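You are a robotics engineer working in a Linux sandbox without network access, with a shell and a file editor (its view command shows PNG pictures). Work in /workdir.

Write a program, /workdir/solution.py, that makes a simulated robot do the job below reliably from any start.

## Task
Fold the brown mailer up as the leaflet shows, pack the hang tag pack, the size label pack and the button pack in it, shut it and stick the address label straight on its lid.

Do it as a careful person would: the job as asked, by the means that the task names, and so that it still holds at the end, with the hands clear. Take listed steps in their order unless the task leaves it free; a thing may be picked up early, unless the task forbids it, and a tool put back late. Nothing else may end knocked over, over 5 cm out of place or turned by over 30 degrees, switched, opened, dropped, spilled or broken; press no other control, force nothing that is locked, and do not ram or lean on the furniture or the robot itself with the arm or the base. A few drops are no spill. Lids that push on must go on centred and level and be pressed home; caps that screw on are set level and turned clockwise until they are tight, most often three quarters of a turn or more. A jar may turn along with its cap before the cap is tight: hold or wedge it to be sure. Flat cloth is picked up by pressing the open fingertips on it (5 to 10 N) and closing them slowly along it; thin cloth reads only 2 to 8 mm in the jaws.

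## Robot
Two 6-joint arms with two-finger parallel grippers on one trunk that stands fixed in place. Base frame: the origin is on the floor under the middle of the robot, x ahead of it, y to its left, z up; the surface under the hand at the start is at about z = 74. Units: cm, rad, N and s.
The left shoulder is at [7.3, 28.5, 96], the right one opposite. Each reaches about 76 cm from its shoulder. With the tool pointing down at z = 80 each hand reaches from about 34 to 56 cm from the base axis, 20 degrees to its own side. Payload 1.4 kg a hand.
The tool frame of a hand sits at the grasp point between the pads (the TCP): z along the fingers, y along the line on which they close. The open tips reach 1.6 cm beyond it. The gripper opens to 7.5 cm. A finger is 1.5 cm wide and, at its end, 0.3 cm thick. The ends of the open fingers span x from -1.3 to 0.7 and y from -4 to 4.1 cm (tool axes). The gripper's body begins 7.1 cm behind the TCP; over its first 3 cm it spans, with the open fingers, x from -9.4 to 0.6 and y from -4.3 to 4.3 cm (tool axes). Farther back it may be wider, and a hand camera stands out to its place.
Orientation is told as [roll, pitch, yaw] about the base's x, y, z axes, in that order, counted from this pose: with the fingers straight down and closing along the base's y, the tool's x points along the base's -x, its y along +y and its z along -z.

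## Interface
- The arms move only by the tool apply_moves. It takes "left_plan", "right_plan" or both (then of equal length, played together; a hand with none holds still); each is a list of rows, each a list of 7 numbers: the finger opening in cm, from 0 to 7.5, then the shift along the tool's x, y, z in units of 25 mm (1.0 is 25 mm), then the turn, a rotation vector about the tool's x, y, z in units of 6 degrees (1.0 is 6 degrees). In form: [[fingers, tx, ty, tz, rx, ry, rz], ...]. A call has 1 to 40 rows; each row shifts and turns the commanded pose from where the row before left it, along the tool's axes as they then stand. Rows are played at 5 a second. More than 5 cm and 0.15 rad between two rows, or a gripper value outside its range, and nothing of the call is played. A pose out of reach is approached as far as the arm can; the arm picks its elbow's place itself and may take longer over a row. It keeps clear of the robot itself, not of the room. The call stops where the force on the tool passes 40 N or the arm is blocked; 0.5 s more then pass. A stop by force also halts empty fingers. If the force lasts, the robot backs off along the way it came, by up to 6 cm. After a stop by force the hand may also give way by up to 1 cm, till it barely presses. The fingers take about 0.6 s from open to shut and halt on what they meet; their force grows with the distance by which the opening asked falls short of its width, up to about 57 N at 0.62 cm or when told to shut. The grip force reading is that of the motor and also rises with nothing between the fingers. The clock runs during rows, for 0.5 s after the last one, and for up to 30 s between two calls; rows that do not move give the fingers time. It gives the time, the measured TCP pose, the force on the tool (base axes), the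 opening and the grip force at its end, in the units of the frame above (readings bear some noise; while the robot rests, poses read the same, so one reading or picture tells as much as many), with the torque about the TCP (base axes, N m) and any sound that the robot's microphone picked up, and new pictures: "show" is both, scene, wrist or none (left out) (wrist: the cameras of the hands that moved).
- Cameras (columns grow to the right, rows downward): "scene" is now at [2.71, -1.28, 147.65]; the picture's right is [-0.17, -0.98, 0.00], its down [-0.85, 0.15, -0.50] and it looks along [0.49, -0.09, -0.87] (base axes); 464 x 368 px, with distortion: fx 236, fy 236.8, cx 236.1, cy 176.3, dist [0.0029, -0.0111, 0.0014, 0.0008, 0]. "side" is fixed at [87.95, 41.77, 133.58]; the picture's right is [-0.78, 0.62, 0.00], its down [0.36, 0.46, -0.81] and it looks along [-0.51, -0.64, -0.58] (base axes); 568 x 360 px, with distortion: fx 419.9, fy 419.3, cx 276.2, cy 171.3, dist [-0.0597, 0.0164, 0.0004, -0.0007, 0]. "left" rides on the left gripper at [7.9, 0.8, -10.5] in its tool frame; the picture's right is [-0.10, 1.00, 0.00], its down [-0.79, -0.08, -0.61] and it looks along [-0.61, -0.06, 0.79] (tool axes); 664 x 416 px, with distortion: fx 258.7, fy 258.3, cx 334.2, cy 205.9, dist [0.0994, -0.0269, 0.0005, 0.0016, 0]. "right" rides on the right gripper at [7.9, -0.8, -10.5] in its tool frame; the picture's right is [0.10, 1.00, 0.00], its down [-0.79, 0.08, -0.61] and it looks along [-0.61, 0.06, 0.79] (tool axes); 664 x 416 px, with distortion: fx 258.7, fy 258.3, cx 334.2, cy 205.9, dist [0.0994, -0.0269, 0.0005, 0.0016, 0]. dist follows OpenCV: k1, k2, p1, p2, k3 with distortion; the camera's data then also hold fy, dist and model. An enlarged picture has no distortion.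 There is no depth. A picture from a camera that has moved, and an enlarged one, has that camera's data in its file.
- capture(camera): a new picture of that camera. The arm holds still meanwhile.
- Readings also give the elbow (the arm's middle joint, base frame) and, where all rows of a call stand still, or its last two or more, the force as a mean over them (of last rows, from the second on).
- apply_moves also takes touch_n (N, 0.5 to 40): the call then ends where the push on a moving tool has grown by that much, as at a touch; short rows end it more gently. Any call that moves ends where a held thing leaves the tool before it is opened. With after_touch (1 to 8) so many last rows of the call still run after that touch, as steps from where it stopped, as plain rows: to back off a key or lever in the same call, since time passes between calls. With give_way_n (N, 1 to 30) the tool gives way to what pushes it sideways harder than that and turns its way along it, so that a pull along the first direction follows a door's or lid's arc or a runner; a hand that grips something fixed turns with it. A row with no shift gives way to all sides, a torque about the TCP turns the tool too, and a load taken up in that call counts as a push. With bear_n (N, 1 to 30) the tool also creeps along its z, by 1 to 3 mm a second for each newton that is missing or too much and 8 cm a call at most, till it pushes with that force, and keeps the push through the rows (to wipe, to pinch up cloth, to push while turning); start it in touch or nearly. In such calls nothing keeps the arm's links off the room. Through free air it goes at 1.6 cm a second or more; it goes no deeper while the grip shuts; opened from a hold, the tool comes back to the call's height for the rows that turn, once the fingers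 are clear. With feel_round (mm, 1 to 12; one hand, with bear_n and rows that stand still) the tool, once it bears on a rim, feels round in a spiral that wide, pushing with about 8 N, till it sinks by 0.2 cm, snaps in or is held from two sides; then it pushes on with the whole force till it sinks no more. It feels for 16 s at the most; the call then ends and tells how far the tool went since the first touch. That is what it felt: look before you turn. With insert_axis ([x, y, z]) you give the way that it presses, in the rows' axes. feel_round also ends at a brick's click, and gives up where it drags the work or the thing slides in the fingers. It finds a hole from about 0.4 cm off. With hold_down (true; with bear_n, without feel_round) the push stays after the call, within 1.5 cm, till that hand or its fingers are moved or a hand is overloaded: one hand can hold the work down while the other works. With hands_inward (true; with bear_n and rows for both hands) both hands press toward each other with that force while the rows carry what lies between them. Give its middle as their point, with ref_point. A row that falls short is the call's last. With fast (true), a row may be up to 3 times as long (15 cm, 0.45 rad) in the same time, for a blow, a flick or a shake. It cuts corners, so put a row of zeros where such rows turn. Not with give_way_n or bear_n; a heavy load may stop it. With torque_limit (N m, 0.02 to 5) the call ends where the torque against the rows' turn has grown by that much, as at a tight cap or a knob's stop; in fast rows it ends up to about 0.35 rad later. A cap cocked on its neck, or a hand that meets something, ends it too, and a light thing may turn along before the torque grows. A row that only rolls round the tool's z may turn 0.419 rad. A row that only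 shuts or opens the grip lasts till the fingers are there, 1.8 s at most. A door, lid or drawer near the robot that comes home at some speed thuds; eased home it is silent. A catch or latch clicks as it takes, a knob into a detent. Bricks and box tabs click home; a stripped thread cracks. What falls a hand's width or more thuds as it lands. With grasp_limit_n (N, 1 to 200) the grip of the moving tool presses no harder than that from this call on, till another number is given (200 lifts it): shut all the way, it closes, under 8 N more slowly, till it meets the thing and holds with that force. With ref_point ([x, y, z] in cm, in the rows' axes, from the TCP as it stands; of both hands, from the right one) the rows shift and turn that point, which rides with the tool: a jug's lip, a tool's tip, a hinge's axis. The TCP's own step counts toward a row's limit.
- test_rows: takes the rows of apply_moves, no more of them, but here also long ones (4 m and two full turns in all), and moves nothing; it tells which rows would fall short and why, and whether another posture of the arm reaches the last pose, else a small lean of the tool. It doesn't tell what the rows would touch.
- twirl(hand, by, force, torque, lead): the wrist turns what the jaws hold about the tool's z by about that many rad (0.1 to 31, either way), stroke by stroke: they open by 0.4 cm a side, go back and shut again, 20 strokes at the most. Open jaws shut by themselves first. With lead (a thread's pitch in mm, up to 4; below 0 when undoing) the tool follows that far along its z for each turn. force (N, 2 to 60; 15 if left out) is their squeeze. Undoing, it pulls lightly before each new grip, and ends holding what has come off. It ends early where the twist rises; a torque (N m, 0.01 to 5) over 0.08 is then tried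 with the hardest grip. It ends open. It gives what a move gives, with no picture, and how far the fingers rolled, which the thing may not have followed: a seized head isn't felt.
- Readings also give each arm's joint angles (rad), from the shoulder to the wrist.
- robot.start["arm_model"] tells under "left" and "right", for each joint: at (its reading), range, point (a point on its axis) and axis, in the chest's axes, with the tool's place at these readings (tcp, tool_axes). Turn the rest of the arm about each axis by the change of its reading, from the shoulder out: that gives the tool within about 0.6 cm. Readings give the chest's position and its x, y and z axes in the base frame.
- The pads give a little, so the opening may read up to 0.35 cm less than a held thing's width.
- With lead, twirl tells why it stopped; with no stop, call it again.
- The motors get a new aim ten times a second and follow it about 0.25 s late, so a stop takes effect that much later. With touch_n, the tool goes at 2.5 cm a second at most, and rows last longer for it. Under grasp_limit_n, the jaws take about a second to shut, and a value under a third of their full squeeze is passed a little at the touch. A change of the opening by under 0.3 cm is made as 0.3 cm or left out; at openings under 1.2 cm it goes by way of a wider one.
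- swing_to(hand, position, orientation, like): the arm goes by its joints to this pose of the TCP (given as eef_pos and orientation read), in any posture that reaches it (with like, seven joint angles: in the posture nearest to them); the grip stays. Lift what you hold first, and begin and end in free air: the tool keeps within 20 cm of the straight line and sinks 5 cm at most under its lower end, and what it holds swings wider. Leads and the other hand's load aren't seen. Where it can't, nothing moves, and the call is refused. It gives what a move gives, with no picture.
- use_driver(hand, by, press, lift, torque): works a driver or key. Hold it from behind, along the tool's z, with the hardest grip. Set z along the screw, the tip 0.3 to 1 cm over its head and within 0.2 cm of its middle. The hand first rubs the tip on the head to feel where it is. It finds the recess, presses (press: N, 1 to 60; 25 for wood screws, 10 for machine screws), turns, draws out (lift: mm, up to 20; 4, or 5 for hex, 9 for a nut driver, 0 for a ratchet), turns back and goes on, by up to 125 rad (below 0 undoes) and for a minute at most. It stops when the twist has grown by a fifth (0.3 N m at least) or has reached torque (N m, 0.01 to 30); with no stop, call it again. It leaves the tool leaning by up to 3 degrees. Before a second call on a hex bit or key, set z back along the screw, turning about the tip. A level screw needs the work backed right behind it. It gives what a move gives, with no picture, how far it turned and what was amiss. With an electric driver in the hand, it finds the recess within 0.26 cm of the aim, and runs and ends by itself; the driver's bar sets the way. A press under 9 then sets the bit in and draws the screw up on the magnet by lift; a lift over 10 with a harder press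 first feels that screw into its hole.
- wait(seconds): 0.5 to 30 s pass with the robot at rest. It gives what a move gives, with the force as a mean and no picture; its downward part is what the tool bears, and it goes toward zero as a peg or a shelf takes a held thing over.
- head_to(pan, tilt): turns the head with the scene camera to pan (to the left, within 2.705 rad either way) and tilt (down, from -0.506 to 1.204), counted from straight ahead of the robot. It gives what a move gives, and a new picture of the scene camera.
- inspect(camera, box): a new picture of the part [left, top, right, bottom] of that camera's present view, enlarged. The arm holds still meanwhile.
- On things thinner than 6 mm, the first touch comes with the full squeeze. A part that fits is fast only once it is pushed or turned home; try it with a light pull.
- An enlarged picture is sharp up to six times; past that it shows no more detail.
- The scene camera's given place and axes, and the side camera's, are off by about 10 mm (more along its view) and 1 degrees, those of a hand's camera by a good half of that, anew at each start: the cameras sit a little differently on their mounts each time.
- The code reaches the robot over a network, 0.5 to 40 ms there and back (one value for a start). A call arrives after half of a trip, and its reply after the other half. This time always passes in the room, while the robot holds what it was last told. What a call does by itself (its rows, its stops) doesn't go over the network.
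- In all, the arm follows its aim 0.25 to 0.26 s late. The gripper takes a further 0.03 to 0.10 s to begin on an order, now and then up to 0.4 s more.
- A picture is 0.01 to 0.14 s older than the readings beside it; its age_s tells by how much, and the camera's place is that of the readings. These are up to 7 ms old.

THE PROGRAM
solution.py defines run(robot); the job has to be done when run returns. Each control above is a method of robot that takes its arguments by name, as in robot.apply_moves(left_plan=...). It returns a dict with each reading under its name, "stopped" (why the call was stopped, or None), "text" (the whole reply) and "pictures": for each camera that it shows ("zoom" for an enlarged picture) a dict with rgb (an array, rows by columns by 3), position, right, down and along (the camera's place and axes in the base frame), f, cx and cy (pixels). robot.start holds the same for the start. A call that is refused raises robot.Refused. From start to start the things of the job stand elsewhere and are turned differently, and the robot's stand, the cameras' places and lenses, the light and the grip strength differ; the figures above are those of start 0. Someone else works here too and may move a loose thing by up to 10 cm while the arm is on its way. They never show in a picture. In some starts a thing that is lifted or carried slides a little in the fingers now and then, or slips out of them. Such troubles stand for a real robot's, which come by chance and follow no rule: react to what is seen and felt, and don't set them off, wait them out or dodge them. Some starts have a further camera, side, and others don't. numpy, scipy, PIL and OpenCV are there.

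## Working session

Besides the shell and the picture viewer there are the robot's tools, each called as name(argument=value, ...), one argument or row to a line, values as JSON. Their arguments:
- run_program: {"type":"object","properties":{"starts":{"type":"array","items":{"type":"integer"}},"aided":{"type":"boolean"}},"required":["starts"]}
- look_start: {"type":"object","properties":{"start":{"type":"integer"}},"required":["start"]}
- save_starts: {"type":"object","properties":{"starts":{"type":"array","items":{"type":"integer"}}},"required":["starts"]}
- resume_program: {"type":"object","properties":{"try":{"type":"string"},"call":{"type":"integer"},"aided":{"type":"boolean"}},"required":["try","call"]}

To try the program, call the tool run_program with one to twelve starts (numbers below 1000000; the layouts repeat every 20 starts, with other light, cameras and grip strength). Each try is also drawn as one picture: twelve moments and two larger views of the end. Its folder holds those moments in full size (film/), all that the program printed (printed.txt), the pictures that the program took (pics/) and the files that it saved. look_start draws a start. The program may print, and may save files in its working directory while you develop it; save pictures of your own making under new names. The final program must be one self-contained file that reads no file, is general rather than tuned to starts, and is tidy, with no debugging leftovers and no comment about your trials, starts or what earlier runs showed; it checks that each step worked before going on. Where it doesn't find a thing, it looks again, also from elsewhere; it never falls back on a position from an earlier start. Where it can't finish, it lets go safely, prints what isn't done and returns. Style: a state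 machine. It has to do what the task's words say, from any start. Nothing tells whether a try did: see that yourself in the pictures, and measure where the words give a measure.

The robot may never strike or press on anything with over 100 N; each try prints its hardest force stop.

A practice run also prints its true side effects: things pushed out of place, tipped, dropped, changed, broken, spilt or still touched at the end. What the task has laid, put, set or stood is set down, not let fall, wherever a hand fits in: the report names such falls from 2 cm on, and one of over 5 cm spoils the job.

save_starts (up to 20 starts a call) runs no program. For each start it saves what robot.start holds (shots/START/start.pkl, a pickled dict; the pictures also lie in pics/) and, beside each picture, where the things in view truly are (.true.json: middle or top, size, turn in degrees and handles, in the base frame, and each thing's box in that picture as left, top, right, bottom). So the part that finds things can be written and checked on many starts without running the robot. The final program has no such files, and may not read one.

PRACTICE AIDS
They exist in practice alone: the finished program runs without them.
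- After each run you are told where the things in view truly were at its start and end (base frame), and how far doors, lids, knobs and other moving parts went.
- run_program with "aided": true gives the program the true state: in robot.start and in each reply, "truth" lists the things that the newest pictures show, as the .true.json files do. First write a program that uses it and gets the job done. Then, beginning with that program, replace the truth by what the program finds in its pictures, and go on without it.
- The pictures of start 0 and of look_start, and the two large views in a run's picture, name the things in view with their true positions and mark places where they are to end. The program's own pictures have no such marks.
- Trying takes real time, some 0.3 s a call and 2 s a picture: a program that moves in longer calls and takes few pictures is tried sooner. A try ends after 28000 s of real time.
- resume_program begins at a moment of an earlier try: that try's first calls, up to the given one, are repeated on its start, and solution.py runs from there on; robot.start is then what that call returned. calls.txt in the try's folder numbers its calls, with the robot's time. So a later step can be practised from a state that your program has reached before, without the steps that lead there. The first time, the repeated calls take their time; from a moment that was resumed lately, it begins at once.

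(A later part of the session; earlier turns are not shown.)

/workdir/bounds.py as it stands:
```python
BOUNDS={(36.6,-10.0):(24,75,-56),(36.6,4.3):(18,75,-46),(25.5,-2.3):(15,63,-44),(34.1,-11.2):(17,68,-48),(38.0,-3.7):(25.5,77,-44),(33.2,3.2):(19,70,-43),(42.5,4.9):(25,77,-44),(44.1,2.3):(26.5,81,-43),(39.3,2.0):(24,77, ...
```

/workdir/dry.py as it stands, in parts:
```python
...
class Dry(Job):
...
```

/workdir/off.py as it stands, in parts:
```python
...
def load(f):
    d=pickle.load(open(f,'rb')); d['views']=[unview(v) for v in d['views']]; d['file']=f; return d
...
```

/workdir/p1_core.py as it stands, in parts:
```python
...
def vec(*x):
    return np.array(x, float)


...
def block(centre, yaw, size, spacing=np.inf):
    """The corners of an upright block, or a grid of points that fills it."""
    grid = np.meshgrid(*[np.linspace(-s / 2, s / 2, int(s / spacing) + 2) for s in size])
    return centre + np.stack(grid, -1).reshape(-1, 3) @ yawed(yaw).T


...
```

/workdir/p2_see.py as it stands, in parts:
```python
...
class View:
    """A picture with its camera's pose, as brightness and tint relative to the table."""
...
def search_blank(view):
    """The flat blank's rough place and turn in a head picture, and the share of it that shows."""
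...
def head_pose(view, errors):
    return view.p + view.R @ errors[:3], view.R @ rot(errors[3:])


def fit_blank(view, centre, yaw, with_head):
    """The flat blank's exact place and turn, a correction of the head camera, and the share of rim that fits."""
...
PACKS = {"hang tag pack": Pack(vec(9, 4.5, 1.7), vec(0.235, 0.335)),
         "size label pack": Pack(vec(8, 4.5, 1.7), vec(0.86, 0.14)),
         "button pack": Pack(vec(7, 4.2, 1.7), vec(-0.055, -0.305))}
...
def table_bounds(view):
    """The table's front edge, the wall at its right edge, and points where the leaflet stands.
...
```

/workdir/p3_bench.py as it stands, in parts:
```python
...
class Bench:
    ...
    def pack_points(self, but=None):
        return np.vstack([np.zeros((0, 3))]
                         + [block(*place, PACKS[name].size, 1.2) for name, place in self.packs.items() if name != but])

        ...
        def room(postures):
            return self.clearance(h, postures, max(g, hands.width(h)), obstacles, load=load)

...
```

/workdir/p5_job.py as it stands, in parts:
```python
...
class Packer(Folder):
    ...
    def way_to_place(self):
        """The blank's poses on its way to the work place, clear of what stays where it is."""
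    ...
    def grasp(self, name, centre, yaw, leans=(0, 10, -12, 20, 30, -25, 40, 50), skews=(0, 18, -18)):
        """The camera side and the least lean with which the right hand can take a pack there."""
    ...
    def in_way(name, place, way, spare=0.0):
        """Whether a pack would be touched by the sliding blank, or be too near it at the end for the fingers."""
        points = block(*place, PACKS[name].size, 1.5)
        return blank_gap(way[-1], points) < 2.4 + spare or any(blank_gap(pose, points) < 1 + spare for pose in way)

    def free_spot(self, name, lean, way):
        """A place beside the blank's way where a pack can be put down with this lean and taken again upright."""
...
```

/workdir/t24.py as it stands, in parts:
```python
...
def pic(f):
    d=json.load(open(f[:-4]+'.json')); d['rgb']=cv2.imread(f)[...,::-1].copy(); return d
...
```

```bash
cd /workdir; cat dry.py; cat off.py; ls runs/136_start213 runs/136_start213/pics | head -80; cat runs/136_start213/printed.txt
```

```text
from off import *
from bounds import BOUNDS
import traceback
class Fake:
    class Refused(Exception): pass
    def __init__(s,n): s.start=start(n); s.n=0; s.rows=0; s.held=None
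    def reply(s):
        H=s.job.hands; r=dict(s.start); r.update(text='click click',stopped=None)
        for h in SIDE:
            p,R=H.arm[h].chain(H.want[h])[:2]
            r[h+'_eef_pos']=p; r[h+'_orientation']=Rotation.from_matrix(R@down(180).T).as_euler('xyz'); r[h+'_joint angles']=np.insert(H.want[h],2,0); r[h+'_grip_width']=max(H.opening[h],s.held or 0)
        s.n+=1; return r
    def apply_moves(s,**k): s.rows+=len(k.get('left_plan') or k['right_plan']); return s.reply()
    def swing_to(s,**k): return s.reply()
class Dry(Job):
    def __init__(s,n):
        r=Fake(n%20); r.job=s; Job.__init__(s,r); T={}; seed=n; n%=20
        for f in glob.glob(f'shots/{n}/pics/*.true.json'): T.update({t['name']:t for t in json.load(open(f))['things']})
        t=T['brown mailer']; s.centre=vec(*t['centre'][:2],74); s.yaw=t['yaw']+90
        s.packs={k:(vec(*T[k]['centre']),T[k]['yaw']) for k in PACKS}; s.label=vec(*T['address label']['centre']),T['address label']['yaw']+90
        f,l,w=BOUNDS[tuple(t['centre'][:2])]; s.table_front,s.wall,s.leaflet=f,w,np.linspace((l,-25,0),(l,25,0),40); s.state=State.PLACE; s.notes=[]
        if seed>=20:
            rg=np.random.default_rng(seed); s.packs={}
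            for k in PACKS:
                while True:
                    c=vec(rg.uniform(max(22,f+5),min(l-4,70)),rg.uniform(w+6.5,-13),74.8); y=rg.uniform(-180,180)
                    if blank_gap(vec(*s.centre[:2],s.yaw),block(c,y,PACKS[k].size,1.5))>1.5 and all(np.linalg.norm(c-o[0])>10.5 for o in s.packs.values()): break
                s.packs[k]=c,y
            s.first=dict(s.packs)
        sol=s.hands.solve
        def solve(h,p,R,seed):
            q,miss=s.hands.arm[h].solve(p,R,seed)
            if miss>0.15: s.note(f'miss {h} {miss:.1f}',1)
            return sol(h,p,R,seed)
        s.hands.solve=solve
        play=s.hands.play
        def pl(tracks,*a):
            for h,t in tracks.items():
                pr=min(s.hands.arm[h].platform_room(a_[0]+a_[1]) for a_ in t)
                if pr<2: s.note(f'PLAT {h} {pr:.1f}',1)
                j=max(np.abs(b[0]-a_[0]).max() for a_,b in zip(t,t[1:]))
                if j>0.6 and sys._getframe(1).f_code.co_name=='move': s.note(f'jump {h} {j:.1f}',1)
            return play(tracks,*a)
        s.hands.play=pl
        sw=s.hands.swing
        def swing(h,route,g):
            st=s.hands.want[h]; legs=[np.linspace(a,b,12)[1:] for a,b in zip([st]+route,route)]
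            c=s.clearance(h,np.vstack(legs),g,s.obstacles()).min(); c0=s.clearance(h,[st],g,s.obstacles()).min(); c1=s.clearance(h,route[-1:],g,s.obstacles()).min()
            if c<0.3: s.note(f'tight {h} {c:.1f} (start {c0:.1f} end {c1:.1f})',1)
            return sw(h,route,g)
        s.hands.swing=swing
    def note(s,t,k=0):
        names=[f.name for f in traceback.extract_stack() if f.filename[:2] in('p4','p5') and f.name not in('run',)]
        t='/'.join(names[1:3] or names)+' '+t
        if not s.notes or s.notes[-1][:len(t)-4]!=t[:-4]: s.notes.append(t)
    def look(s,*c):
        for h in SIDE: s.travel(h,LOOKOUT[h])
    def find_packs(s,n): s.park()
    def find_label(s): s.park()
    def hand_view(s,h): pass
    def overview(s): pass
    def close_up(s,*a): pass
    def check_held(s,n): pass
    def in_box(s,*a): return True
    def label_on_lid(s,v): return 0,0
    def slide_blank(s,way): s.note(f'slide {way[0]} -> {way[-1]}'); Job.slide_blank(s,way)
    def shift_pack(s,n,way): r=Job.shift_pack(s,n,way); s.note(f'shift {n[:4]} {r} {s.packs[n][0][:2].round()}'); return r
    def draw_pack_in(s,n):
        r=Job.draw_pack_in(s,n); c,y=s.packs[n]
        if r: d=(s.hands.goal('right')[0]+s.hands.goal('right')[1]@TIP-c)*(1,1,0); s.packs[n]=c+7*unit(d),y; s.note('drawn')
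        return r
    def recover(s): raise GiveUp('trouble')
import off
off.print=lambda *a: 'label lies' in str(a) or print(*a)
off.fit_pack=lambda v,n,c,y:(c,y); off.fit_label=lambda v,c,y:(c,y); off.fit_hanging_label=lambda *a:(0,0)
for n in map(int,sys.argv[1:]):
    t=time.process_time(); j=Dry(n); j.run(); print('==',n,j.state.name,j.centre,'calls',j.robot.n,'rows',j.robot.rows,'cpu %.0f'%(time.process_time()-t))
    if j.state.name!='DONE': print(getattr(j,'first',''),j.packs,j.wall,j.table_front)
    print('    ','; '.join(k.replace('moved_to_place ','') for k in Counter(j.notes) if not any(w in k for w in ('crease_outer_wall/press_on tight','do_outer_walls tight','hold_back_up tight','do_side_walls tight','do_lid tight','slide ['))))
import pickle,glob,sys,time,json
for f in ('p1_core','p2_see','p2b_track','p3_bench','p4_fold','p5_job'): exec(compile(open(f'/workdir/{f}.py').read(),f+'.py','exec'))
np.set_printoptions(precision=2,suppress=True,linewidth=200)
def start(n): return pickle.load(open(f'/workdir/shots/{n}/start.pkl','rb'))
def unview(d):
    v=View(dict(rgb=cv2.imdecode(d['png'],1),position=d['p'],right=d['R'][:,0],down=d['R'][:,1],along=d['R'][:,2],f=d['focal'][0],fy=d['focal'][1],cx=d['middle'][0],cy=d['middle'][1],dist=d['lens']),d['white']); return v
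def load(f):
    d=pickle.load(open(f,'rb')); d['views']=[unview(v) for v in d['views']]; d['file']=f; return d
def gauged(g,p,yaw):
    t0,c0,dy=g; return c0+yawed(dy)@(vec(*p)-t0),wrap(yaw+90+dy)
def montage(ims,cols,W,out='/workdir/v/m.png',aspect=.66):
    L=[]
    for i in ims:
        H=int(W*aspect); k=min(W/i.shape[1],H/i.shape[0]); i=cv2.resize(i,None,fx=k,fy=k,interpolation=cv2.INTER_AREA if k<1 else cv2.INTER_CUBIC)
        o=np.zeros((H,W,3),np.uint8); o[:i.shape[0],:i.shape[1]]=i[:H,:W]; L.append(o)
    L+=[L[0]*0]*(-len(L)%cols); cv2.imwrite(out,np.vstack([np.hstack(L[r:r+cols]) for r in range(0,len(L),cols)])[...,::-1])
import zlib,base64
def ckpt(run,call=None):
    L=[l.split() for l in open(sorted(glob.glob(f'/workdir/runs/{run}*'))[-1]+'/ck.txt')]
    l=[x for x in L if call is None or int(x[0])<=call][-1]; return pickle.loads(zlib.decompress(base64.b64decode(l[2])))
class FakeRobot:
    class Refused(Exception): pass
    def reply(s):
        H=s.job.hands; r=dict(H.last); r.update(text='click click',stopped=None)
        for h in SIDE:
            p,R=H.arm[h].chain(H.want[h])[:2]
            r[h+'_eef_pos']=p; r[h+'_orientation']=Rotation.from_matrix(R@down(180).T).as_euler('xyz'); r[h+'_joint angles']=np.insert(H.want[h],2,0); r[h+'_grip_width']=H.opening[h]
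        return r
    def apply_moves(s,**k): return s.reply()
    def swing_to(s,**k): return s.reply()
def job_at(run,call=None,cls=None):
    d=ckpt(run,call); s=object.__new__(cls or Job); s.__dict__.update(d['job']); s.robot=FakeRobot(); s.robot.job=s; s.state=State[s.state]; s.n=d['n']
    s.held={h:(n,Stop(*x)) for h,(n,x) in s.held.items()}; s.holding={h:Stop(*x) for h,x in s.holding.items()}
    s.hands=object.__new__(Hands); s.hands.__dict__.update(d['hands']); s.hands.robot=s.robot; s.hands.arm={}
    for h in SIDE: a=s.hands.arm[h]=object.__new__(Arm); a.__dict__.update(d['arm'][h])
    return s
runs/136_start213:
calls.txt
film
film.png
pics
printed.txt
solution.py

runs/136_start213/pics:
000_left.json
000_left.png
000_right.json
000_right.png
000_scene.json
000_scene.png
000_side.json
000_side.png
005_scene.json
005_scene.png
006_zoom.json
006_zoom.png
007_scene.json
007_scene.png
010_right.json
010_right.png
014_right.json
014_right.png
017_right.json
017_right.png
021_right.json
021_right.png
025_right.json
025_right.png
028_right.json
028_right.png
032_right.json
032_right.png
036_right.json
036_right.png
039_right.json
039_right.png
043_right.json
043_right.png
046_right.json
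046_right.png
050_scene.json
050_scene.png
051_zoom.json
051_zoom.png
054_left.json
054_left.png
058_left.json
058_left.png
061_left.json
061_left.png
065_left.json
065_left.png
069_left.json
069_left.png
072_left.json
072_left.png
076_left.json
076_left.png
080_left.json
080_left.png
083_left.json
083_left.png
087_left.json
087_left.png
090_left.json
090_left.png
094_scene.json
094_scene.png
095_zoom.json
095_zoom.png
096_scene.json
096_scene.png
097_zoom.json
097_zoom.png
098_scene.json
While putting the blank in its place: there is no free place for the size label pack
While putting the blank in its place: there is no free place for the size label pack
While putting the blank in its place: there is no free place for the size label pack
While putting the blank in its place: there is no free place for the size label pack
While putting the blank in its place: there is no free place for the size label pack
While putting the blank in its place: there is no free place for the size label pack
While putting the blank in its place: there is no free place for the size label pack
While putting the blank in its place: there is no free place for the size label pack
While putting the blank in its place: there is no free place for the size label pack
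While putting the blank in its place: there is no free place for the size label pack
While putting the blank in its place: there is no free place for the size label pack
Gave up moving packs out of the way. Not done: putting the blank in its place; creasing the inner walls; folding the back ears; raising the front wall; folding the front ears; creasing the outer walls; locking the side walls; packing the packs; folding the lid's wings; shutting the lid; sticking the label on; pressing the label down
```

```bash
cd /workdir; cat p3_bench.py
```

```text
# ---------------------------------------------------------------- the bench

PARKED = {h: Stop(vec(25, 31 * s, TABLE + 26), down(180)) for h, s in SIDE.items()}
LOOKOUT = {h: Stop(vec(29, 20 * s - 4, TABLE + 24), yawed(-58 * s) @ ahead(28) @ down(180), 7.5)
           for h, s in SIDE.items()}
PACK_LOOKS = [Stop(vec(x, y, TABLE + 24), ahead(lean) @ down(180), 7.5)
              for x, y, lean in ((27, -28, 0), (36, -24, 25), (30, -6, 15))]
LABEL_LOOKS = [Stop(vec(x, y, TABLE + 22), ahead(20) @ down(180), 7.5) for x, y in ((38, 24), (30, 14))]
IN_SIDE_WALL = {"front ear": 89.5, "back ear": 89.5, "outer": 89.5, "top": 82, "inner": 98}
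# Looks that calibrate the left hand: tip x, y, z from the flat blank, lean ahead, lean inward, camera side.
CALIBRATION_LOOKS = [
    (-4, -2, 14, 15, 45, 240), (0, 4, 16, -20, 45, 240), (-6, -3, 10, 0, -5, 220), (0, 4, 10, 35, -15, 220),
    (0, 9, 12, 5, 45, 150), (-4, 6, 13, 40, 20, 130), (-7, 6, 13, 15, -10, 90), (10, 7, 11, 35, 15, 70),
    (3, 9, 15, 35, 10, 60), (-1, 9, 13, 0, 30, 50)]


def blank_gap(pose, points):
    """The least distance from the flat blank at (x, y, yaw) to these points."""
    local = (points - vec(*pose[:2], 0)) @ yawed(pose[2])
    return sample(OUTLINE, (local[:, :2] + GRID_ORIGIN) * GRID).min() if len(points) else np.inf


class Bench:
    """What is known of the things on the table, how they are found, and how the hands get about among them."""

    def __init__(self, robot):
        self.robot = robot
        self.hands = Hands(robot)
        self.white, self.mount, self.head_errors = {}, {}, np.zeros(6)
        self.centre, self.yaw = None, 0.0      # the mailer's frame
        self.folds = {name: 0.0 for name in PANELS}
        self.last_seen = None                  # both, as the last look found them
        self.packs = {}                        # those on the table, by name: (centre, yaw)
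        self.label = None                      # on the feeder: (centre, direction from the free end to the far one)
        self.held = {}                         # by hand: a thing's name, and the stop at which it was taken
        self.holding = {}                      # the stop of a hand that stays on the box while the other one works
        self.table_front, self.wall, self.leaflet = 0.0, -100.0, np.zeros((0, 3))

    # ---- frames

    def world(self, point):
        return self.centre + np.asarray(point, float) @ yawed(self.yaw).T

    def local(self, point):
        return (point - self.centre) @ yawed(self.yaw)

    def at(self, point, R, g=None, part=TIP, push=FREE):
        """The stop that puts a part of the tool at a point, all in the mailer's frame."""
        B = yawed(self.yaw)
        return Stop(self.world(point) - B @ R @ part, B @ R, g, B @ push, part)

    def where(self, h, part=TIP):
        p, R = self.hands.pose(h)
        return self.local(p + R @ part)

    def frame(self, panel, folds):
        """A panel's turn and shift from the flat blank, with some creases at other angles than now."""
        return panel_frames({**self.folds, **folds})[panel]

    def work_place(self):
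        """Where the hands reach every fold (x, y, yaw), as near as feeder, leaflet and the table's edges allow."""
        dx, dy, _ = (self.hands.arm["left"].drift() + 2 * self.hands.arm["right"].drift()) / 3
        if self.folds["back"] > 30:
            leftmost = min([dy - 4.5] + [y - 24 for x, y, _ in self.feeder_points() if x < 45 + dx])
            return vec(40.5 + dx, max(leftmost, self.wall + 37.5), 0)
        best = vec(dx + (37.2 if self.folds["left back ear"] > 75 else 35.7), dy - 4, 0)
        fixed = np.vstack([self.feeder_points(), self.leaflet])
        places = product(np.arange(max(31, self.table_front + 7), 43, 0.5),
                         np.arange(max(-9, self.wall + 37), 1, 0.5), [0])
        return vec(*min(places, key=lambda p: np.linalg.norm(p - best) + 10 * max(0, 1.2 - blank_gap(p, fixed))))

    def off_place(self):
        """By how many times its tolerance the mailer is off the work place."""
        off = vec(*self.centre[:2], wrap(self.yaw)) - self.work_place()
        return np.abs(off / (1.0, 1.0, 2.5)).max()

    # ---- getting about

    def feeder_points(self):
        if self.label is None:
            return np.zeros((0, 3))
        centre, yaw = self.label
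        feeder = block(centre + yawed(yaw) @ vec(FEEDER_BEHIND, 0, -FEEDER[2] / 2), yaw, FEEDER, 1.5)
        return np.vstack([feeder, block(centre, yaw, LABEL, 1.5)])

    def pack_points(self, but=None):
        return np.vstack([np.zeros((0, 3))]
                         + [block(*place, PACKS[name].size, 1.2) for name, place in self.packs.items() if name != but])

    def obstacles(self, but=None):
        frames = panel_frames(self.folds)
        mailer = [self.world(points @ frames[name][0].T + frames[name][1])
                  for name, points in PANEL_POINTS.items() if name != but]
        return cKDTree(np.vstack(mailer + [self.feeder_points(), self.pack_points(but)]))

    def clearance(self, h, postures, g, obstacles, tips=True, load=0.0):
        """A hand's least room in these postures from table, wall, platform, things, feeder and other arm.

        load is the radius of what it holds.
        """
        hands, least, feeder = self.hands, np.inf, cKDTree(self.feeder_points())
        others, their_radii = hands.arm[OTHER[h]].spheres(hands.want[OTHER[h]], hands.opening[OTHER[h]])
        for q in postures:
            centres, radii = hands.arm[h].spheres(q, g, tips)
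            if load:
                centres, radii = np.vstack([centres, hands.arm[h].true_pose(q)[0]]), np.r_[radii, load]
            x, y, z = centres.T
            gaps = [z - TABLE + 0.5, y - self.wall - 1, np.maximum(x - PLATFORM_FRONT, z - PLATFORM_TOP),
                    obstacles.query(centres)[0] - 0.3, feeder.query(centres)[0] - 0.3,
                    (np.linalg.norm(centres[:, None] - others, axis=2) - their_radii).min(1) - 1]
            least = np.minimum(least, (gaps - radii).min(1).clip(None, 50))
        return least

    def room_at(self, h, stops, obstacles, tips=False):
        """The least room that a hand has at these stops, or far below zero where it doesn't reach one."""
        hands, least = self.hands, np.inf
        for stop in stops:
            if (least := min(least, hands.leeway(h, stop, 0.1))) < -3:
                return least
        postures = [hands.solve(h, stop.p, stop.R, hands.want[h]) for stop in stops]
        return min(least, *self.clearance(h, postures, stops[0].g, obstacles, tips))

    def eased(self, h, stop):
        """The stop with the tool leaning as much farther ahead as the arm needs to reach it."""
        point = stop.p + stop.R @ stop.part
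        leaning = (stop._replace(p=point - R @ stop.part, R=R)
                   for R in (ahead(lean) @ stop.R for lean in range(0, 40, 5)))
        return next((option for option in leaning if self.hands.reaches(h, option, 0.02)), stop)

    def travel(self, h, stop, load=0.0):
        """Takes a hand through free air to a stop, by the simplest way that has room."""
        hands, arm, obstacles = self.hands, self.hands.arm[h], self.obstacles()
        g = hands.opening[h] if stop.g is None else stop.g
        start, end = hands.want[h], hands.solve(h, stop.p, stop.R, hands.want[h])
        if np.abs(end - start).max() < 0.01 and g == hands.opening[h]:
            return

        def shifted(q, *shift):
            p, R = arm.true_pose(q)
            return arm.solve(p + shift, R, q)[0]

        def routes():
            yield [end]
            aside = hands.solve(h, *PARKED[h][:2], start)
            for up, back, out in ((5, 0, 0), (10, 3, 0), (6, 6, 0), (6, 2, 8), (16, 5, 0), (10, 8, 10)):
                first, last = (shifted(q, -back, out * SIDE[h], up) for q in (start, end))
                yield from ([first, end], [last, end], [first, last, end], [first, aside, last, end])

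        def room(postures):
            return self.clearance(h, postures, max(g, hands.width(h)), obstacles, load=load)

        def room_to_spare(route):
            if any(q[2] < arm.STRAIGHTEST for q in route[:-1]):
                return -np.inf
            legs = [np.linspace(a, b, int(np.abs(b - a).max() / 0.1) + 3)[1:] for a, b in zip([start] + route, route)]
            return (room(np.vstack(legs)) - enough).min()

        enough, best = np.minimum(2.0, room([start, end]) - 0.2), None
        for route in routes():
            found = room_to_spare(route)
            if best is None or found > best[0] + 0.1:
                best = found, route
            if found >= 0:
                break
        hands.swing(h, best[1], g)
        if np.linalg.norm(hands.pose(h)[0] - stop.p) > 2.5:
            hands.resync(h)
            raise Trouble(f"the {h} hand was held back on its way")

    def move(self, h, stops, **how):
        return self.hands.move(**{h: stops}, **how)

    def steer(self, h, stops):
        """Goes from stop to stop, and pushes the harder the more the hand has lagged so far."""
        more = np.zeros(3)
        for stop in stops:
            self.move(h, stop._replace(push=stop.push + more))
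            p, R = self.hands.pose(h)
            more = np.clip(more + 1.3 * (stop.p - p + (stop.R - R) @ stop.part), -6, 6)

    def park(self):
        for h in SIDE:
            self.travel(h, PARKED[h])

    # ---- looking

    def head_view(self, picture):
        view = View(picture, self.white.get("scene"))
        self.white["scene"] = view.white
        view.p, view.R = head_pose(view, self.head_errors)
        return view

    def overview(self):
        self.hands.last = self.robot.head_to(pan=0.0, tilt=1.05)
        return self.head_view(self.hands.last["pictures"]["scene"])

    def close_up(self, overview, points, border=4):
        pixels = overview.pixels(np.asarray(points))
        low, high = pixels.min(0) - border, pixels.max(0) + border
        half = max((high - low) / overview.size).clip(1 / 6, 1) * overview.size / 2
        middle = np.clip((low + high) / 2, half, overview.size - half)
        box = [int(x) for x in np.r_[middle - half, middle + half]]
        return self.head_view(self.robot.inspect(camera="scene", box=box)["pictures"]["zoom"])

    def hand_view(self, h):
        self.hands.last = self.hands.rest(h, rows=1, show="wrist")
        view, (p, R) = View(self.hands.last["pictures"][h], self.white[h]), self.hands.pose(h)
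        place, axes = mounted(self.mount[h], self.hands.arm[h].errors)
        view.p, view.R = p + R @ place, R @ axes
        return view

    def find_blank(self, with_head=False):
        overview = self.overview()
        self.centre, self.yaw, share = search_blank(overview)
        if share < 0.5:
            raise Trouble("the flat mailer is not in view")
        view = self.close_up(overview, self.world([(u, v, 0) for *_, outline in PANELS.values() for u, v in outline]))
        self.centre, self.yaw, errors, share = fit_blank(view, self.centre, self.yaw, with_head)
        self.head_errors += errors
        return share

    def calibrate_hand(self, h):
        """Fits an arm's errors to what its camera sees of the flat blank; gives the share of the rim that fits."""
        hands, shots = self.hands, []
        middle = np.clip(self.centre, (35, -6, TABLE), (41, 1, TABLE))
        stops = [Stop(middle + vec(x, y * SIDE[h], z) - tool(h, *lean) @ TIP, tool(h, *lean), 7.5)
                 for x, y, z, *lean in CALIBRATION_LOOKS]
        for stop in stops + [LOOKOUT[h]]:
            self.travel(h, stop)
            shots.append((hands.rest(h, show="wrist")["pictures"][h], hands.joints(h)))
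        self.white[h] = np.median([View(picture).white for picture, _ in shots], 0)
        shots = [(View(picture, self.white[h]), q) for picture, q in shots]
        p, R = hands.reading(h)
        self.mount[h] = R.T @ (shots[-1][0].p - p), R.T @ shots[-1][0].R
        hands.arm[h].errors, share = fit_arm(hands.arm[h], shots, self.mount[h], hands.width(h), self.centre, self.yaw)
        self.travel(h, PARKED[h])
        return share

    def find_bounds(self):
        """The table's front edge, the wall at its right edge and the foot of the leaflet."""
        self.table_front, self.wall, self.leaflet = table_bounds(self.overview())

    def spot(self, search, fit, h=None, *what):
        """The first of a search's finds that an exact fit bears out, in a hand's view or in the head's close-ups."""
        view = self.hand_view(h) if h else self.overview()
        for rough in search(view, *what):
            if found := fit(view if h else self.close_up(view, block(*rough, (14, 14, 2))), *what, *rough):
                return found

    def find_packs(self, names):
        """Looks for these packs with the head, and for those that it misses with the right hand's camera."""
        self.park()
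        self.packs = {name: place for name, place in self.packs.items() if name not in names}
        for stop in [None] + PACK_LOOKS:
            for name in [name for name in names if name not in self.packs]:
                if stop:
                    self.travel("right", stop)
                if found := self.spot(search_pack, fit_pack, stop and "right", name):
                    self.packs[name] = found

    def find_label(self):
        """Looks for the label on its feeder with the head, and if need be with the left hand's camera."""
        self.park()
        for stop in [None] + LABEL_LOOKS:
            if stop:
                self.travel("left", stop)
            if found := self.spot(search_label, fit_label, stop and "left"):
                self.label = found
                return
        raise Trouble("the label is not in view")

    def locked(self, h):
        """Whether a side wall is finished; nothing but its tabs keeps it upright."""
        return self.folds[h + " outer"] > 80

    def loose_creases(self):
        """All creases but those that a finished side wall holds, or that a holding hand hides."""
        fixed = [f"{h} {part}" for h in SIDE if self.locked(h) or h in self.holding for part in IN_SIDE_WALL]
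        fixed += ["front", "back"] * any(map(self.locked, SIDE))
        return [name for name in NAMES if name not in fixed]

    def look(self, *changed):
        """Measures the mailer's place and creases with the head and the free hands, and gives the head's view.

        The changed creases may stand at any angle.
        """
        free = [h for h in SIDE if h not in self.holding]
        for h in free:
            self.travel(h, LOOKOUT[h]._replace(g=None if h in self.held else 7.5))
        guesses = [np.r_[self.centre[:2], self.yaw, [self.folds[name] for name in NAMES]]]
        if self.last_seen is not None and abs(self.last_seen - guesses[0]).max() > 5:
            guesses.append(self.last_seen)
        overview = self.overview()
        extent = np.vstack([Shape(x).corners for x in guesses + [shift_mailer(CardView(overview), guesses[0])]])
        views = [self.close_up(overview, extent, 10)] + [self.hand_view(h) for h in free]
        uncovered = 0.8 if self.holding else 1.0
        x, share = track_mailer(views, guesses, changed)
        if share < 0.8 * uncovered:
            x, share = max((x, share), track_mailer(views, guesses, [*changed, *self.loose_creases()]),
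                           key=lambda fit: fit[1])
        if share < 0.55 * uncovered:
            raise Trouble("the mailer is not clearly seen")
        self.last_seen, self.centre, self.yaw, self.folds = x, vec(*x[:2], TABLE), x[2], dict(zip(NAMES, x[3:]))
        for h in filter(self.locked, SIDE):
            self.folds.update({f"{h} {part}": angle for part, angle in IN_SIDE_WALL.items()}, front=89)
        return views[0]
```

```bash
cd /workdir; ls runs/136_start213/pics | tail -n +80 | grep png | tr '\n' ' ' | cut -c1-1500; cat runs/136_start213/calls.txt | sed -n '90,150p' | cut -c1-200; cat bounds.py; cat t24.py | head -40
```

```text
102_scene.png 103_zoom.png 106_right.png 120_scene.png 121_zoom.png 122_scene.png 123_zoom.png 124_scene.png 125_zoom.png 134_scene.png 135_zoom.png 136_left.png 137_right.png 143_scene.png 144_zoom.png 145_scene.png 146_zoom.png 147_scene.png 148_zoom.png 154_scene.png 155_zoom.png 156_left.png 157_right.png 163_scene.png 164_zoom.png 165_scene.png 166_zoom.png 167_scene.png 168_zoom.png 174_scene.png 175_zoom.png 176_left.png 177_right.png 183_scene.png 184_zoom.png 185_scene.png 186_zoom.png 187_scene.png 188_zoom.png 193_scene.png 194_zoom.png 195_left.png 196_right.png 202_scene.png 203_zoom.png 204_scene.png 205_zoom.png 206_scene.png 207_zoom.png 212_scene.png 213_zoom.png 214_left.png 215_right.png 220_scene.png 221_zoom.png 222_scene.png 223_zoom.png 224_scene.png 225_zoom.png 230_scene.png 231_zoom.png 232_left.png 233_right.png 239_scene.png 240_zoom.png 241_scene.png 242_zoom.png 243_scene.png 244_zoom.png 249_scene.png 250_zoom.png 251_left.png 252_right.png 257_scene.png 258_zoom.png 259_scene.png 260_zoom.png 261_scene.png 262_zoom.png 267_scene.png 268_zoom.png 269_left.png 270_right.png 275_scene.png 276_zoom.png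 277_scene.png 278_zoom.png 279_scene.png 280_zoom.png 285_scene.png 286_zoom.png 287_left.png 288_right.png 293_scene.png 294_zoom.png 295_scene.png 296_zoom.png 297_scene.png 298_zoom.png 303_scene.png 304_zoom.png 305_left.png 306_right.png 311_scene.png 312_zoom.png 313_scene.png 314_zoom.png 315_scene.png 316_zoom.png 321_scene.png 322_zoom.png 3
90 104.7 s apply_moves
91 105.4 s swing_to
92 106.2 s apply_moves
93 107.5 s apply_moves
94 110.0 s apply_moves
95 111.0 s apply_moves
96 113.1 s apply_moves
97 113.8 s swing_to
98 115.3 s apply_moves
99 116.5 s apply_moves
100 117.6 s apply_moves
101 119.9 s apply_moves
102 120.7 s swing_to
103 121.7 s head_to
104 121.7 s inspect
105 122.7 s head_to
106 122.8 s inspect
107 123.8 s head_to
108 123.8 s inspect
109 128.8 s apply_moves
110 129.7 s apply_moves
111 130.6 s apply_moves
112 132.7 s apply_moves
113 133.4 s swing_to
114 135.6 s apply_moves
115 136.3 s swing_to
116 137.3 s head_to
117 137.3 s inspect
118 138.1 s apply_moves
119 138.8 s apply_moves
120 148.6 s apply_moves
121 149.3 s swing_to
122 151.4 s apply_moves
123 152.1 s swing_to
124 153.1 s head_to
125 153.2 s inspect
126 154.2 s head_to
127 154.2 s inspect
128 155.3 s head_to
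129 155.3 s inspect
130 162.0 s apply_moves
131 162.7 s swing_to
132 164.8 s apply_moves
133 165.5 s swing_to
134 166.6 s head_to
135 166.6 s inspect
136 167.3 s apply_moves
137 168.1 s apply_moves
138 178.1 s apply_moves
139 178.8 s swing_to
140 181.0 s apply_moves
141 181.7 s swing_to
142 182.7 s head_to
143 182.7 s inspect
144 183.8 s head_to
145 183.8 s inspect
146 184.8 s head_to
147 184.9 s inspect
148 191.3 s apply_moves
149 192.0 s swing_to
150 194.1 s apply_moves
BOUNDS={(36.6,-10.0):(24,75,-56),(36.6,4.3):(18,75,-46),(25.5,-2.3):(15,63,-44),(34.1,-11.2):(17,68,-48),(38.0,-3.7):(25.5,77,-44),(33.2,3.2):(19,70,-43),(42.5,4.9):(25,77,-44),(44.1,2.3):(26.5,81,-43),(39.3,2.0):(24,77,-44),(39.2,0.7):(21,74,-42),(38.8,2.1):(29.5,77,-44),(51.0,-2.3):(25,78,-43),(43.3,2.2):(20,74,-45),(26.7,4.0):(15,66,-44),(41.5,-3.3):(29.5,85,-44),(31.3,-1.1):(17,68,-45),(38.9,0.1):(24.5,70,-45),(25.3,1.1):(15,68,-44),(33.7,3.9):(21,71,-45),(34.7,-0.9):(21,71,-45)}
from off import *
from bounds import BOUNDS
import os
def pic(f):
    d=json.load(open(f[:-4]+'.json')); d['rgb']=cv2.imread(f)[...,::-1].copy(); return d
def truthb(n):
    T={}
    for f in glob.glob(f'shots/{n%20}/pics/*.true.json'): T.update({t['name']:t for t in json.load(open(f))['things']})
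    return BOUNDS[tuple(T['brown mailer']['centre'][:2])],T
def cases():
    if os.path.exists('cases.pkl'): return pickle.load(open('cases.pkl','rb'))
    out=[]
    for d in sorted(glob.glob('runs/1[0-9][0-9]_start*')):
        if d.split('/')[1][:3] not in ('104','117','121','128','130','135'): continue
        S=sorted(glob.glob(d+'/pics/*_scene.png')); Z=sorted(glob.glob(d+'/pics/*_zoom.png'))
        n=int(d.split('start')[1]); ov=pic(S[1]); v=View(ov); c,y,sh=search_blank(v)
        z=View(pic(Z[0]),v.white); c,y,err,sh=fit_blank(z,c,y,True)
        out.append((n,pic(S[2]),v.white,err))
    pickle.dump(out,open('cases.pkl','wb')); return out
def views():
    for n,p,white,err in cases():
        v=View(p,white); v.p,v.R=head_pose(v,err); yield n,v
if __name__=='__main__':
    R={}
    for n,v in views():
        fr,w,lf=table_bounds(v); m=lf[(lf[:,1]>-12)&(lf[:,1]<4),0]
        R.setdefault(n%20,[]).append(f'{n}:{fr},{w},{m.min(initial=99):.0f}')
    for k in sorted(R): print(k,truthb(k)[0],' '.join(R[k]))
```

View /workdir/runs/136_start213/film.png

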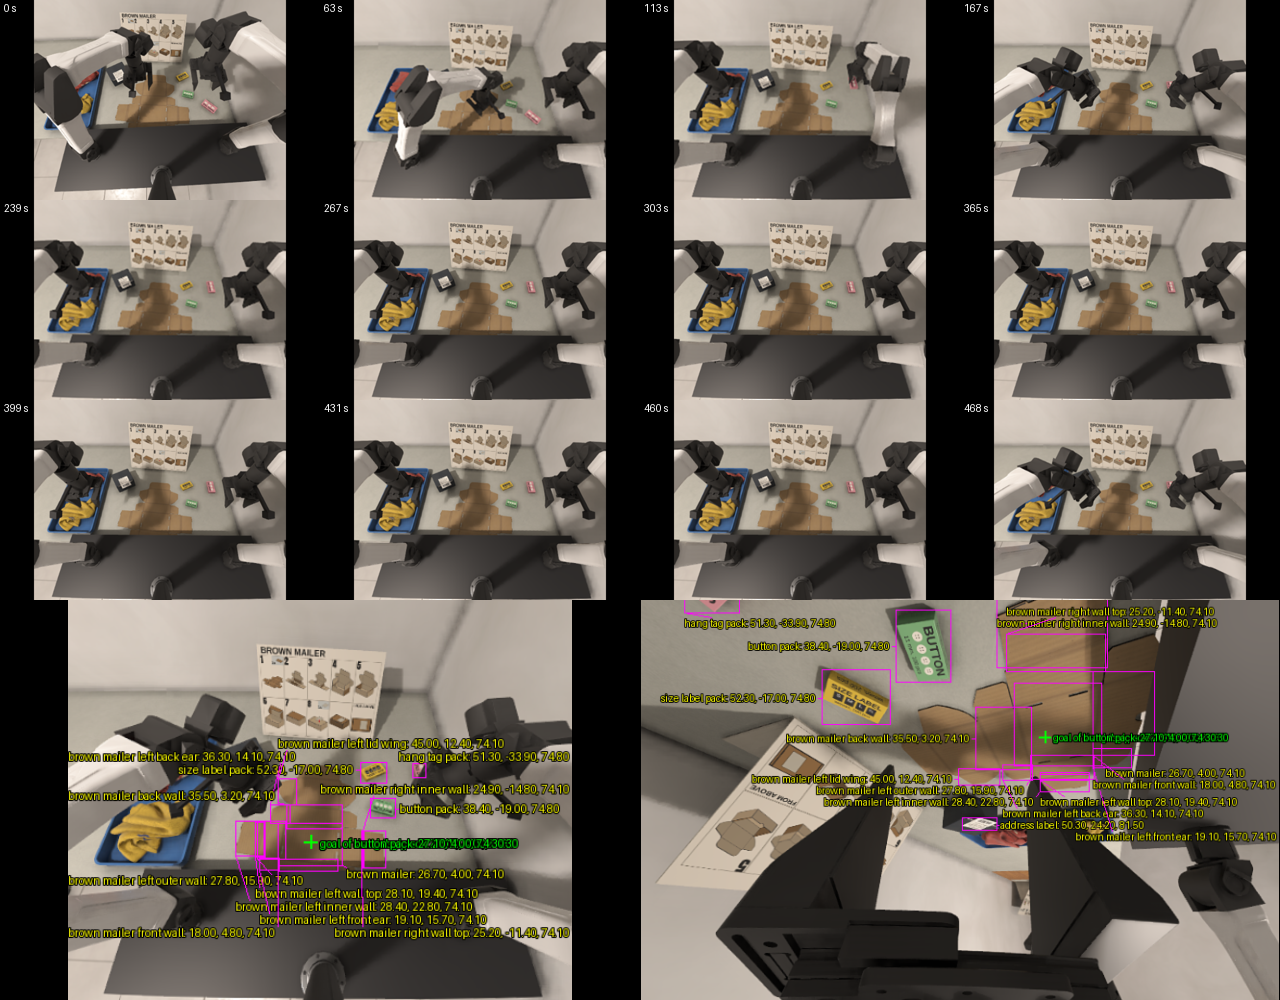

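```bash
cd /workdir; cat > t27.py <<'EOF'
from t24 import *
d='runs/136_start213'
S=sorted(glob.glob(d+'/pics/*_scene.png')); Z=sorted(glob.glob(d+'/pics/*_zoom.png'))
ov=pic(S[1]); v=View(ov); c,y,sh=search_blank(v)
z=View(pic(Z[0]),v.white); c,y,err,sh=fit_blank(z,c,y,True)
print(c,y,err,sh)
w=View(pic(S[2]),v.white); w.p,w.R=head_pose(w,err)
fr,wall,lf=table_bounds(w); print(fr,wall,lf.min(0),lf.max(0),len(lf))
pickle.dump((fr,wall,lf),open('b213.pkl','wb'))
for f in S[3:12]:
    w=View(pic(f),v.white); w.p,w.R=head_pose(w,err); print(f,table_bounds(w)[:2])
EOF
python3 t27.py; grep -n "def table_bounds" -A48 p2_see.py
```

```text
[26.14  4.07 74.  ] -5.615734107978505 [ 0.    0.24  0.53 -0.01  0.   -0.  ] 0.9402730375426621
20.0 -44.0 [ 56.  -38.5  -0. ] [95.5 14.5 -0. ] 107
runs/136_start213/pics/050_scene.png (np.float64(20.0), np.float64(-44.0))
runs/136_start213/pics/094_scene.png (np.float64(20.0), np.float64(-44.0))
runs/136_start213/pics/096_scene.png (np.float64(20.0), np.float64(-44.0))
runs/136_start213/pics/098_scene.png (np.float64(20.0), np.float64(-44.0))
runs/136_start213/pics/100_scene.png (np.float64(20.0), np.float64(-44.0))
runs/136_start213/pics/102_scene.png (np.float64(20.0), np.float64(-44.0))
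runs/136_start213/pics/120_scene.png (np.float64(20.0), np.float64(-44.0))
runs/136_start213/pics/122_scene.png (np.float64(20.0), np.float64(-44.0))
runs/136_start213/pics/124_scene.png (np.float64(20.0), np.float64(-43.5))
406:def table_bounds(view):
407-    """The table's front edge, the wall at its right edge, and points where the leaflet stands.
408-
409-    The table is greener than all three, and its front edge is a dark line.
410-    """
411-    xs, ys = np.arange(10, 95, 0.5), np.arange(30, -70, -0.5)
412-    light, tint = top_view(view, level_grid(xs, ys, TABLE))
413-    tint = cv2.blur(tint.astype(np.float32), (3, 3))
414-    plain = (light > -0.9) & (abs(tint[..., 0] - 0.05) < 0.17) & (abs(tint[..., 1]) < 0.14)
415-    table = plain * np.clip((0.009 + tint[..., 0] / 2 - tint[..., 1]) / 0.008, -1, 1)
416-    wall = ys[table[(xs > 32) & (xs < 75)].sum(0).cumsum().argmax()]
417-    table = plain * np.clip((0.02 + tint[..., 0] / 4 - tint[..., 1]) / 0.01, -1, 1)
418-    front = xs[(table - 0.2 * (light < -1.2))[:, ys > wall + 3].sum(1)[::-1].cumsum()[::-1].argmax()]
419-    beside = np.roll(plain, -5, 0) & np.roll(plain, -3, 0) & (plain | (light < -0.9)) & (ys > wall + 3)
420-    darker = (beside & (np.roll(light, -3, 0) - light > 0.12)).sum(1) / beside.sum(1).clip(30, None)
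421-    front = (xs - 1)[(darker > 0.55) & (xs < 36)].max(initial=front)
422-    table = cv2.erode(plain.astype(np.uint8), np.ones((5, 5))) * np.clip((0.017 - tint[..., 1]) / 0.01, -1, 1)
423-    backs = xs[(cv2.blur(table + 0.02, (7, 1)) * (xs > 50)[:, None]).cumsum(0).argmax(0)]
424-    backs = cv2.medianBlur(backs.astype(np.float32)[None], 5)[0]
425-    return front, wall, np.c_[backs + 1, ys, 0 * ys][(ys > wall + 5) & (ys < 15)]
```

```bash
cd /workdir; cat > t28.py <<'EOF'
import sys
sys.argv=sys.argv[:1]
exec(open('dry.py').read())
fr,wall,lf=pickle.load(open('b213.pkl','rb'))
print(lf[::3,:2].T)
j=Dry(13); j.table_front,j.wall,j.leaflet=fr,wall,lf
j.centre=vec(26.14,4.07,74); j.yaw=-5.6
off_=vec(-.56,.07,0)
j.packs={k:(v[0]+off_,v[1]) for k,v in j.packs.items()}
j.packs['hang tag pack']=(vec(51,-34,74.8),180)
way=j.way_to_place(); print(way[0],way[-1])
for n,pl in j.packs.items():
    g=j.grasp(n,*pl); print(n,pl,j.in_way(n,pl,way),g, g and j.free_spot(n,g[1],way))
EOF
python3 t28.py; grep -n "def drift" -A8 p1_core.py
```

```text
[[ 67.5  67.   67.   67.   56.   63.5  63.5  58.5  56.5  66.5  66.5  67.   67.   66.5  66.5  66.5  66.   66.   66.   65.5  65.5  66.   67.   73.5  78.   86.   90.   95.5  95.5  95.5  92.   94.
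   94.   94.5  94.   94. ]
 [ 14.5  13.   11.5  10.    8.5   7.    5.5   4.    2.5   1.   -0.5  -2.   -3.5  -5.   -6.5  -8.   -9.5 -11.  -12.5 -14.  -15.5 -17.  -18.5 -20.  -21.5 -23.  -24.5 -26.  -27.5 -29.  -30.5 -32.
  -33.5 -35.  -36.5 -38. ]]
[26.14  4.07 -5.6 ] [32.5 -7.   0. ]
hang tag pack (array([ 51. , -34. ,  74.8]), 180) False (180, 0) (array([ 52.5, -34. ,  74.8]), 180)
size label pack (array([ 51.74, -16.93,  74.8 ]), 117.0) True (117.0, 0) None
button pack (array([ 37.84, -18.93,  74.8 ]), 73.0) True (253.0, 0) None
171:    def drift(self):
172-        """How far the wrist truly is from where the robot reckons it, with the hand over the middle of the table."""
173-        q = self.solve(vec(36, self.points[0, 1] / 4, TABLE), ahead(15) @ down(180), vec(0, 0.5, 1.3, 1, 1.57, 0))[0]
174-        return self.true_chain(q, self.errors)[2][3] - self.chain(q)[2][3]
175-
176-    def spheres(self, q, g, tips=True, errors=None):
177-        """Centres and radii of spheres that cover the hand and the forearm."""
178-        p, R, points, axes = self.true_chain(q, self.errors if errors is None else errors)
179-        finger = self.FINGER[0 if tips else 3:] + (0, g / 2, 0, 0)
```

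```bash
cd /workdir; cat >> t28.py <<'EOF'
name='size label pack'
size=PACKS[name].size; others=cKDTree(j.pack_points(but=name))
for yaw in (180,225,135,270):
  print(yaw)
  for x in np.arange(56.5,25,-2):
    row=''
    for y in np.arange(-19,-39,-1.):
        place=(vec(x,y,74.8),yaw); room=block(*place,size+(0,3,0),1.5)
        row+= 'w' if room[:,1].min()<j.wall+1 else 'o' if others.query(room)[0].min()<1 else 'b' if j.in_way(name,place,way,.8) else 'g' if not j.grasp(name,*place,[0],[0]) else '.'
    print(x,row)
EOF
python3 t28.py | tail -70
```

```text
size label pack (array([ 51.74, -16.93,  74.8 ]), 117.0) True (117.0, 0) None
button pack (array([ 37.84, -18.93,  74.8 ]), 73.0) True (253.0, 0) None
180
56.5 bbbbbbbbbooooooooooo
54.5 bbbbbbbbbooooooooooo
52.5 bbbbbbbbbooooooooooo
50.5 bbbbbbbbbooooooooooo
48.5 bbbbbbbbbooooooooooo
46.5 bbbbbbbbbooooooooooo
44.5 oooooobbbooooooooooo
42.5 oooooooooooooooooooo
40.5 ooooooooobbbbbbbbbbg
38.5 ooooooooobbbbbbbbbbg
36.5 ooooooooobbbbbbbbbbg
34.5 ooooooooobbbbbbbbbbg
32.5 oooooooobbbbbbbbbbbg
30.5 oooooooobbbbbbbbbbbg
28.5 bbbbbbbbbbbbbbbbbbbg
26.5 bbbbbbbbbbbbbbbbbbbg
225
56.5 bbbbbbboooooooooooow
54.5 bbbbbbboooooooooooow
52.5 bbbbbbboooooooooooow
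50.5 bbbbbbboooooooooooow
48.5 bbbbbbboooooooooooow
46.5 bbbbbbboooooooooooow
44.5 ooooobbbboooooooooow
42.5 ooooooobbbboooooooow
40.5 ooooooooobbbboooooow
38.5 ooooooooooobbbbbbbbw
36.5 oooooooooobbbbbbbbbw
34.5 oooooooooobbbbbbbbbw
32.5 oooooooobbbbbbbbbbbw
30.5 oooooobbbbbbbbbbbbbw
28.5 bbbobbbbbbbbbbbbbbbw
26.5 bbbbbbbbbbbbbbbbbbbw
135
56.5 bbbbbbbbooooooooooow
54.5 bbbbbbboooooooooooow
52.5 bbbbbbboooooooooooow
50.5 bbbbbbboooooooooooow
48.5 bbbbbbboooooooooooow
46.5 obbbbbboooooooooooow
44.5 oooooobbooooooooooow
42.5 oooooooobbooooooooow
40.5 oooooooooobboooooobw
38.5 ooooooooooobbbbbbbbw
36.5 oooooooooobbbbbbbbbw
34.5 oooooooooobbbbbbbbbw
32.5 oooooooobbbbbbbbbbbw
30.5 oooooobbbbbbbbbbbbbw
28.5 bboobbbbbbbbbbbbbbbw
26.5 bbbbbbbbbbbbbbbbbbbw
270
56.5 bbbbbbbboooooooooooo
54.5 bbbbbbbboooooooooooo
52.5 bbbbbbbboooooooooooo
50.5 bbbbbbbboooooooooooo
48.5 bbbbbbbboooooooooooo
46.5 bbbbbbbboooooooooooo
44.5 ooooobbboooooooooooo
42.5 oooooooooooooooooooo
40.5 ooooooooobbbbbbbbbbb
38.5 ooooooooobbbbbbbbbbb
36.5 ooooooooobbbbbbbbbbb
34.5 ooooooooobbbbbbbbbbb
32.5 ooooooooobbbbbbbbbbb
30.5 oooooooobbbbbbbbbbbb
28.5 bbbbbbbbbbbbbbbbbbbb
26.5 bbbbbbbbbbbbbbbbbbbb
```

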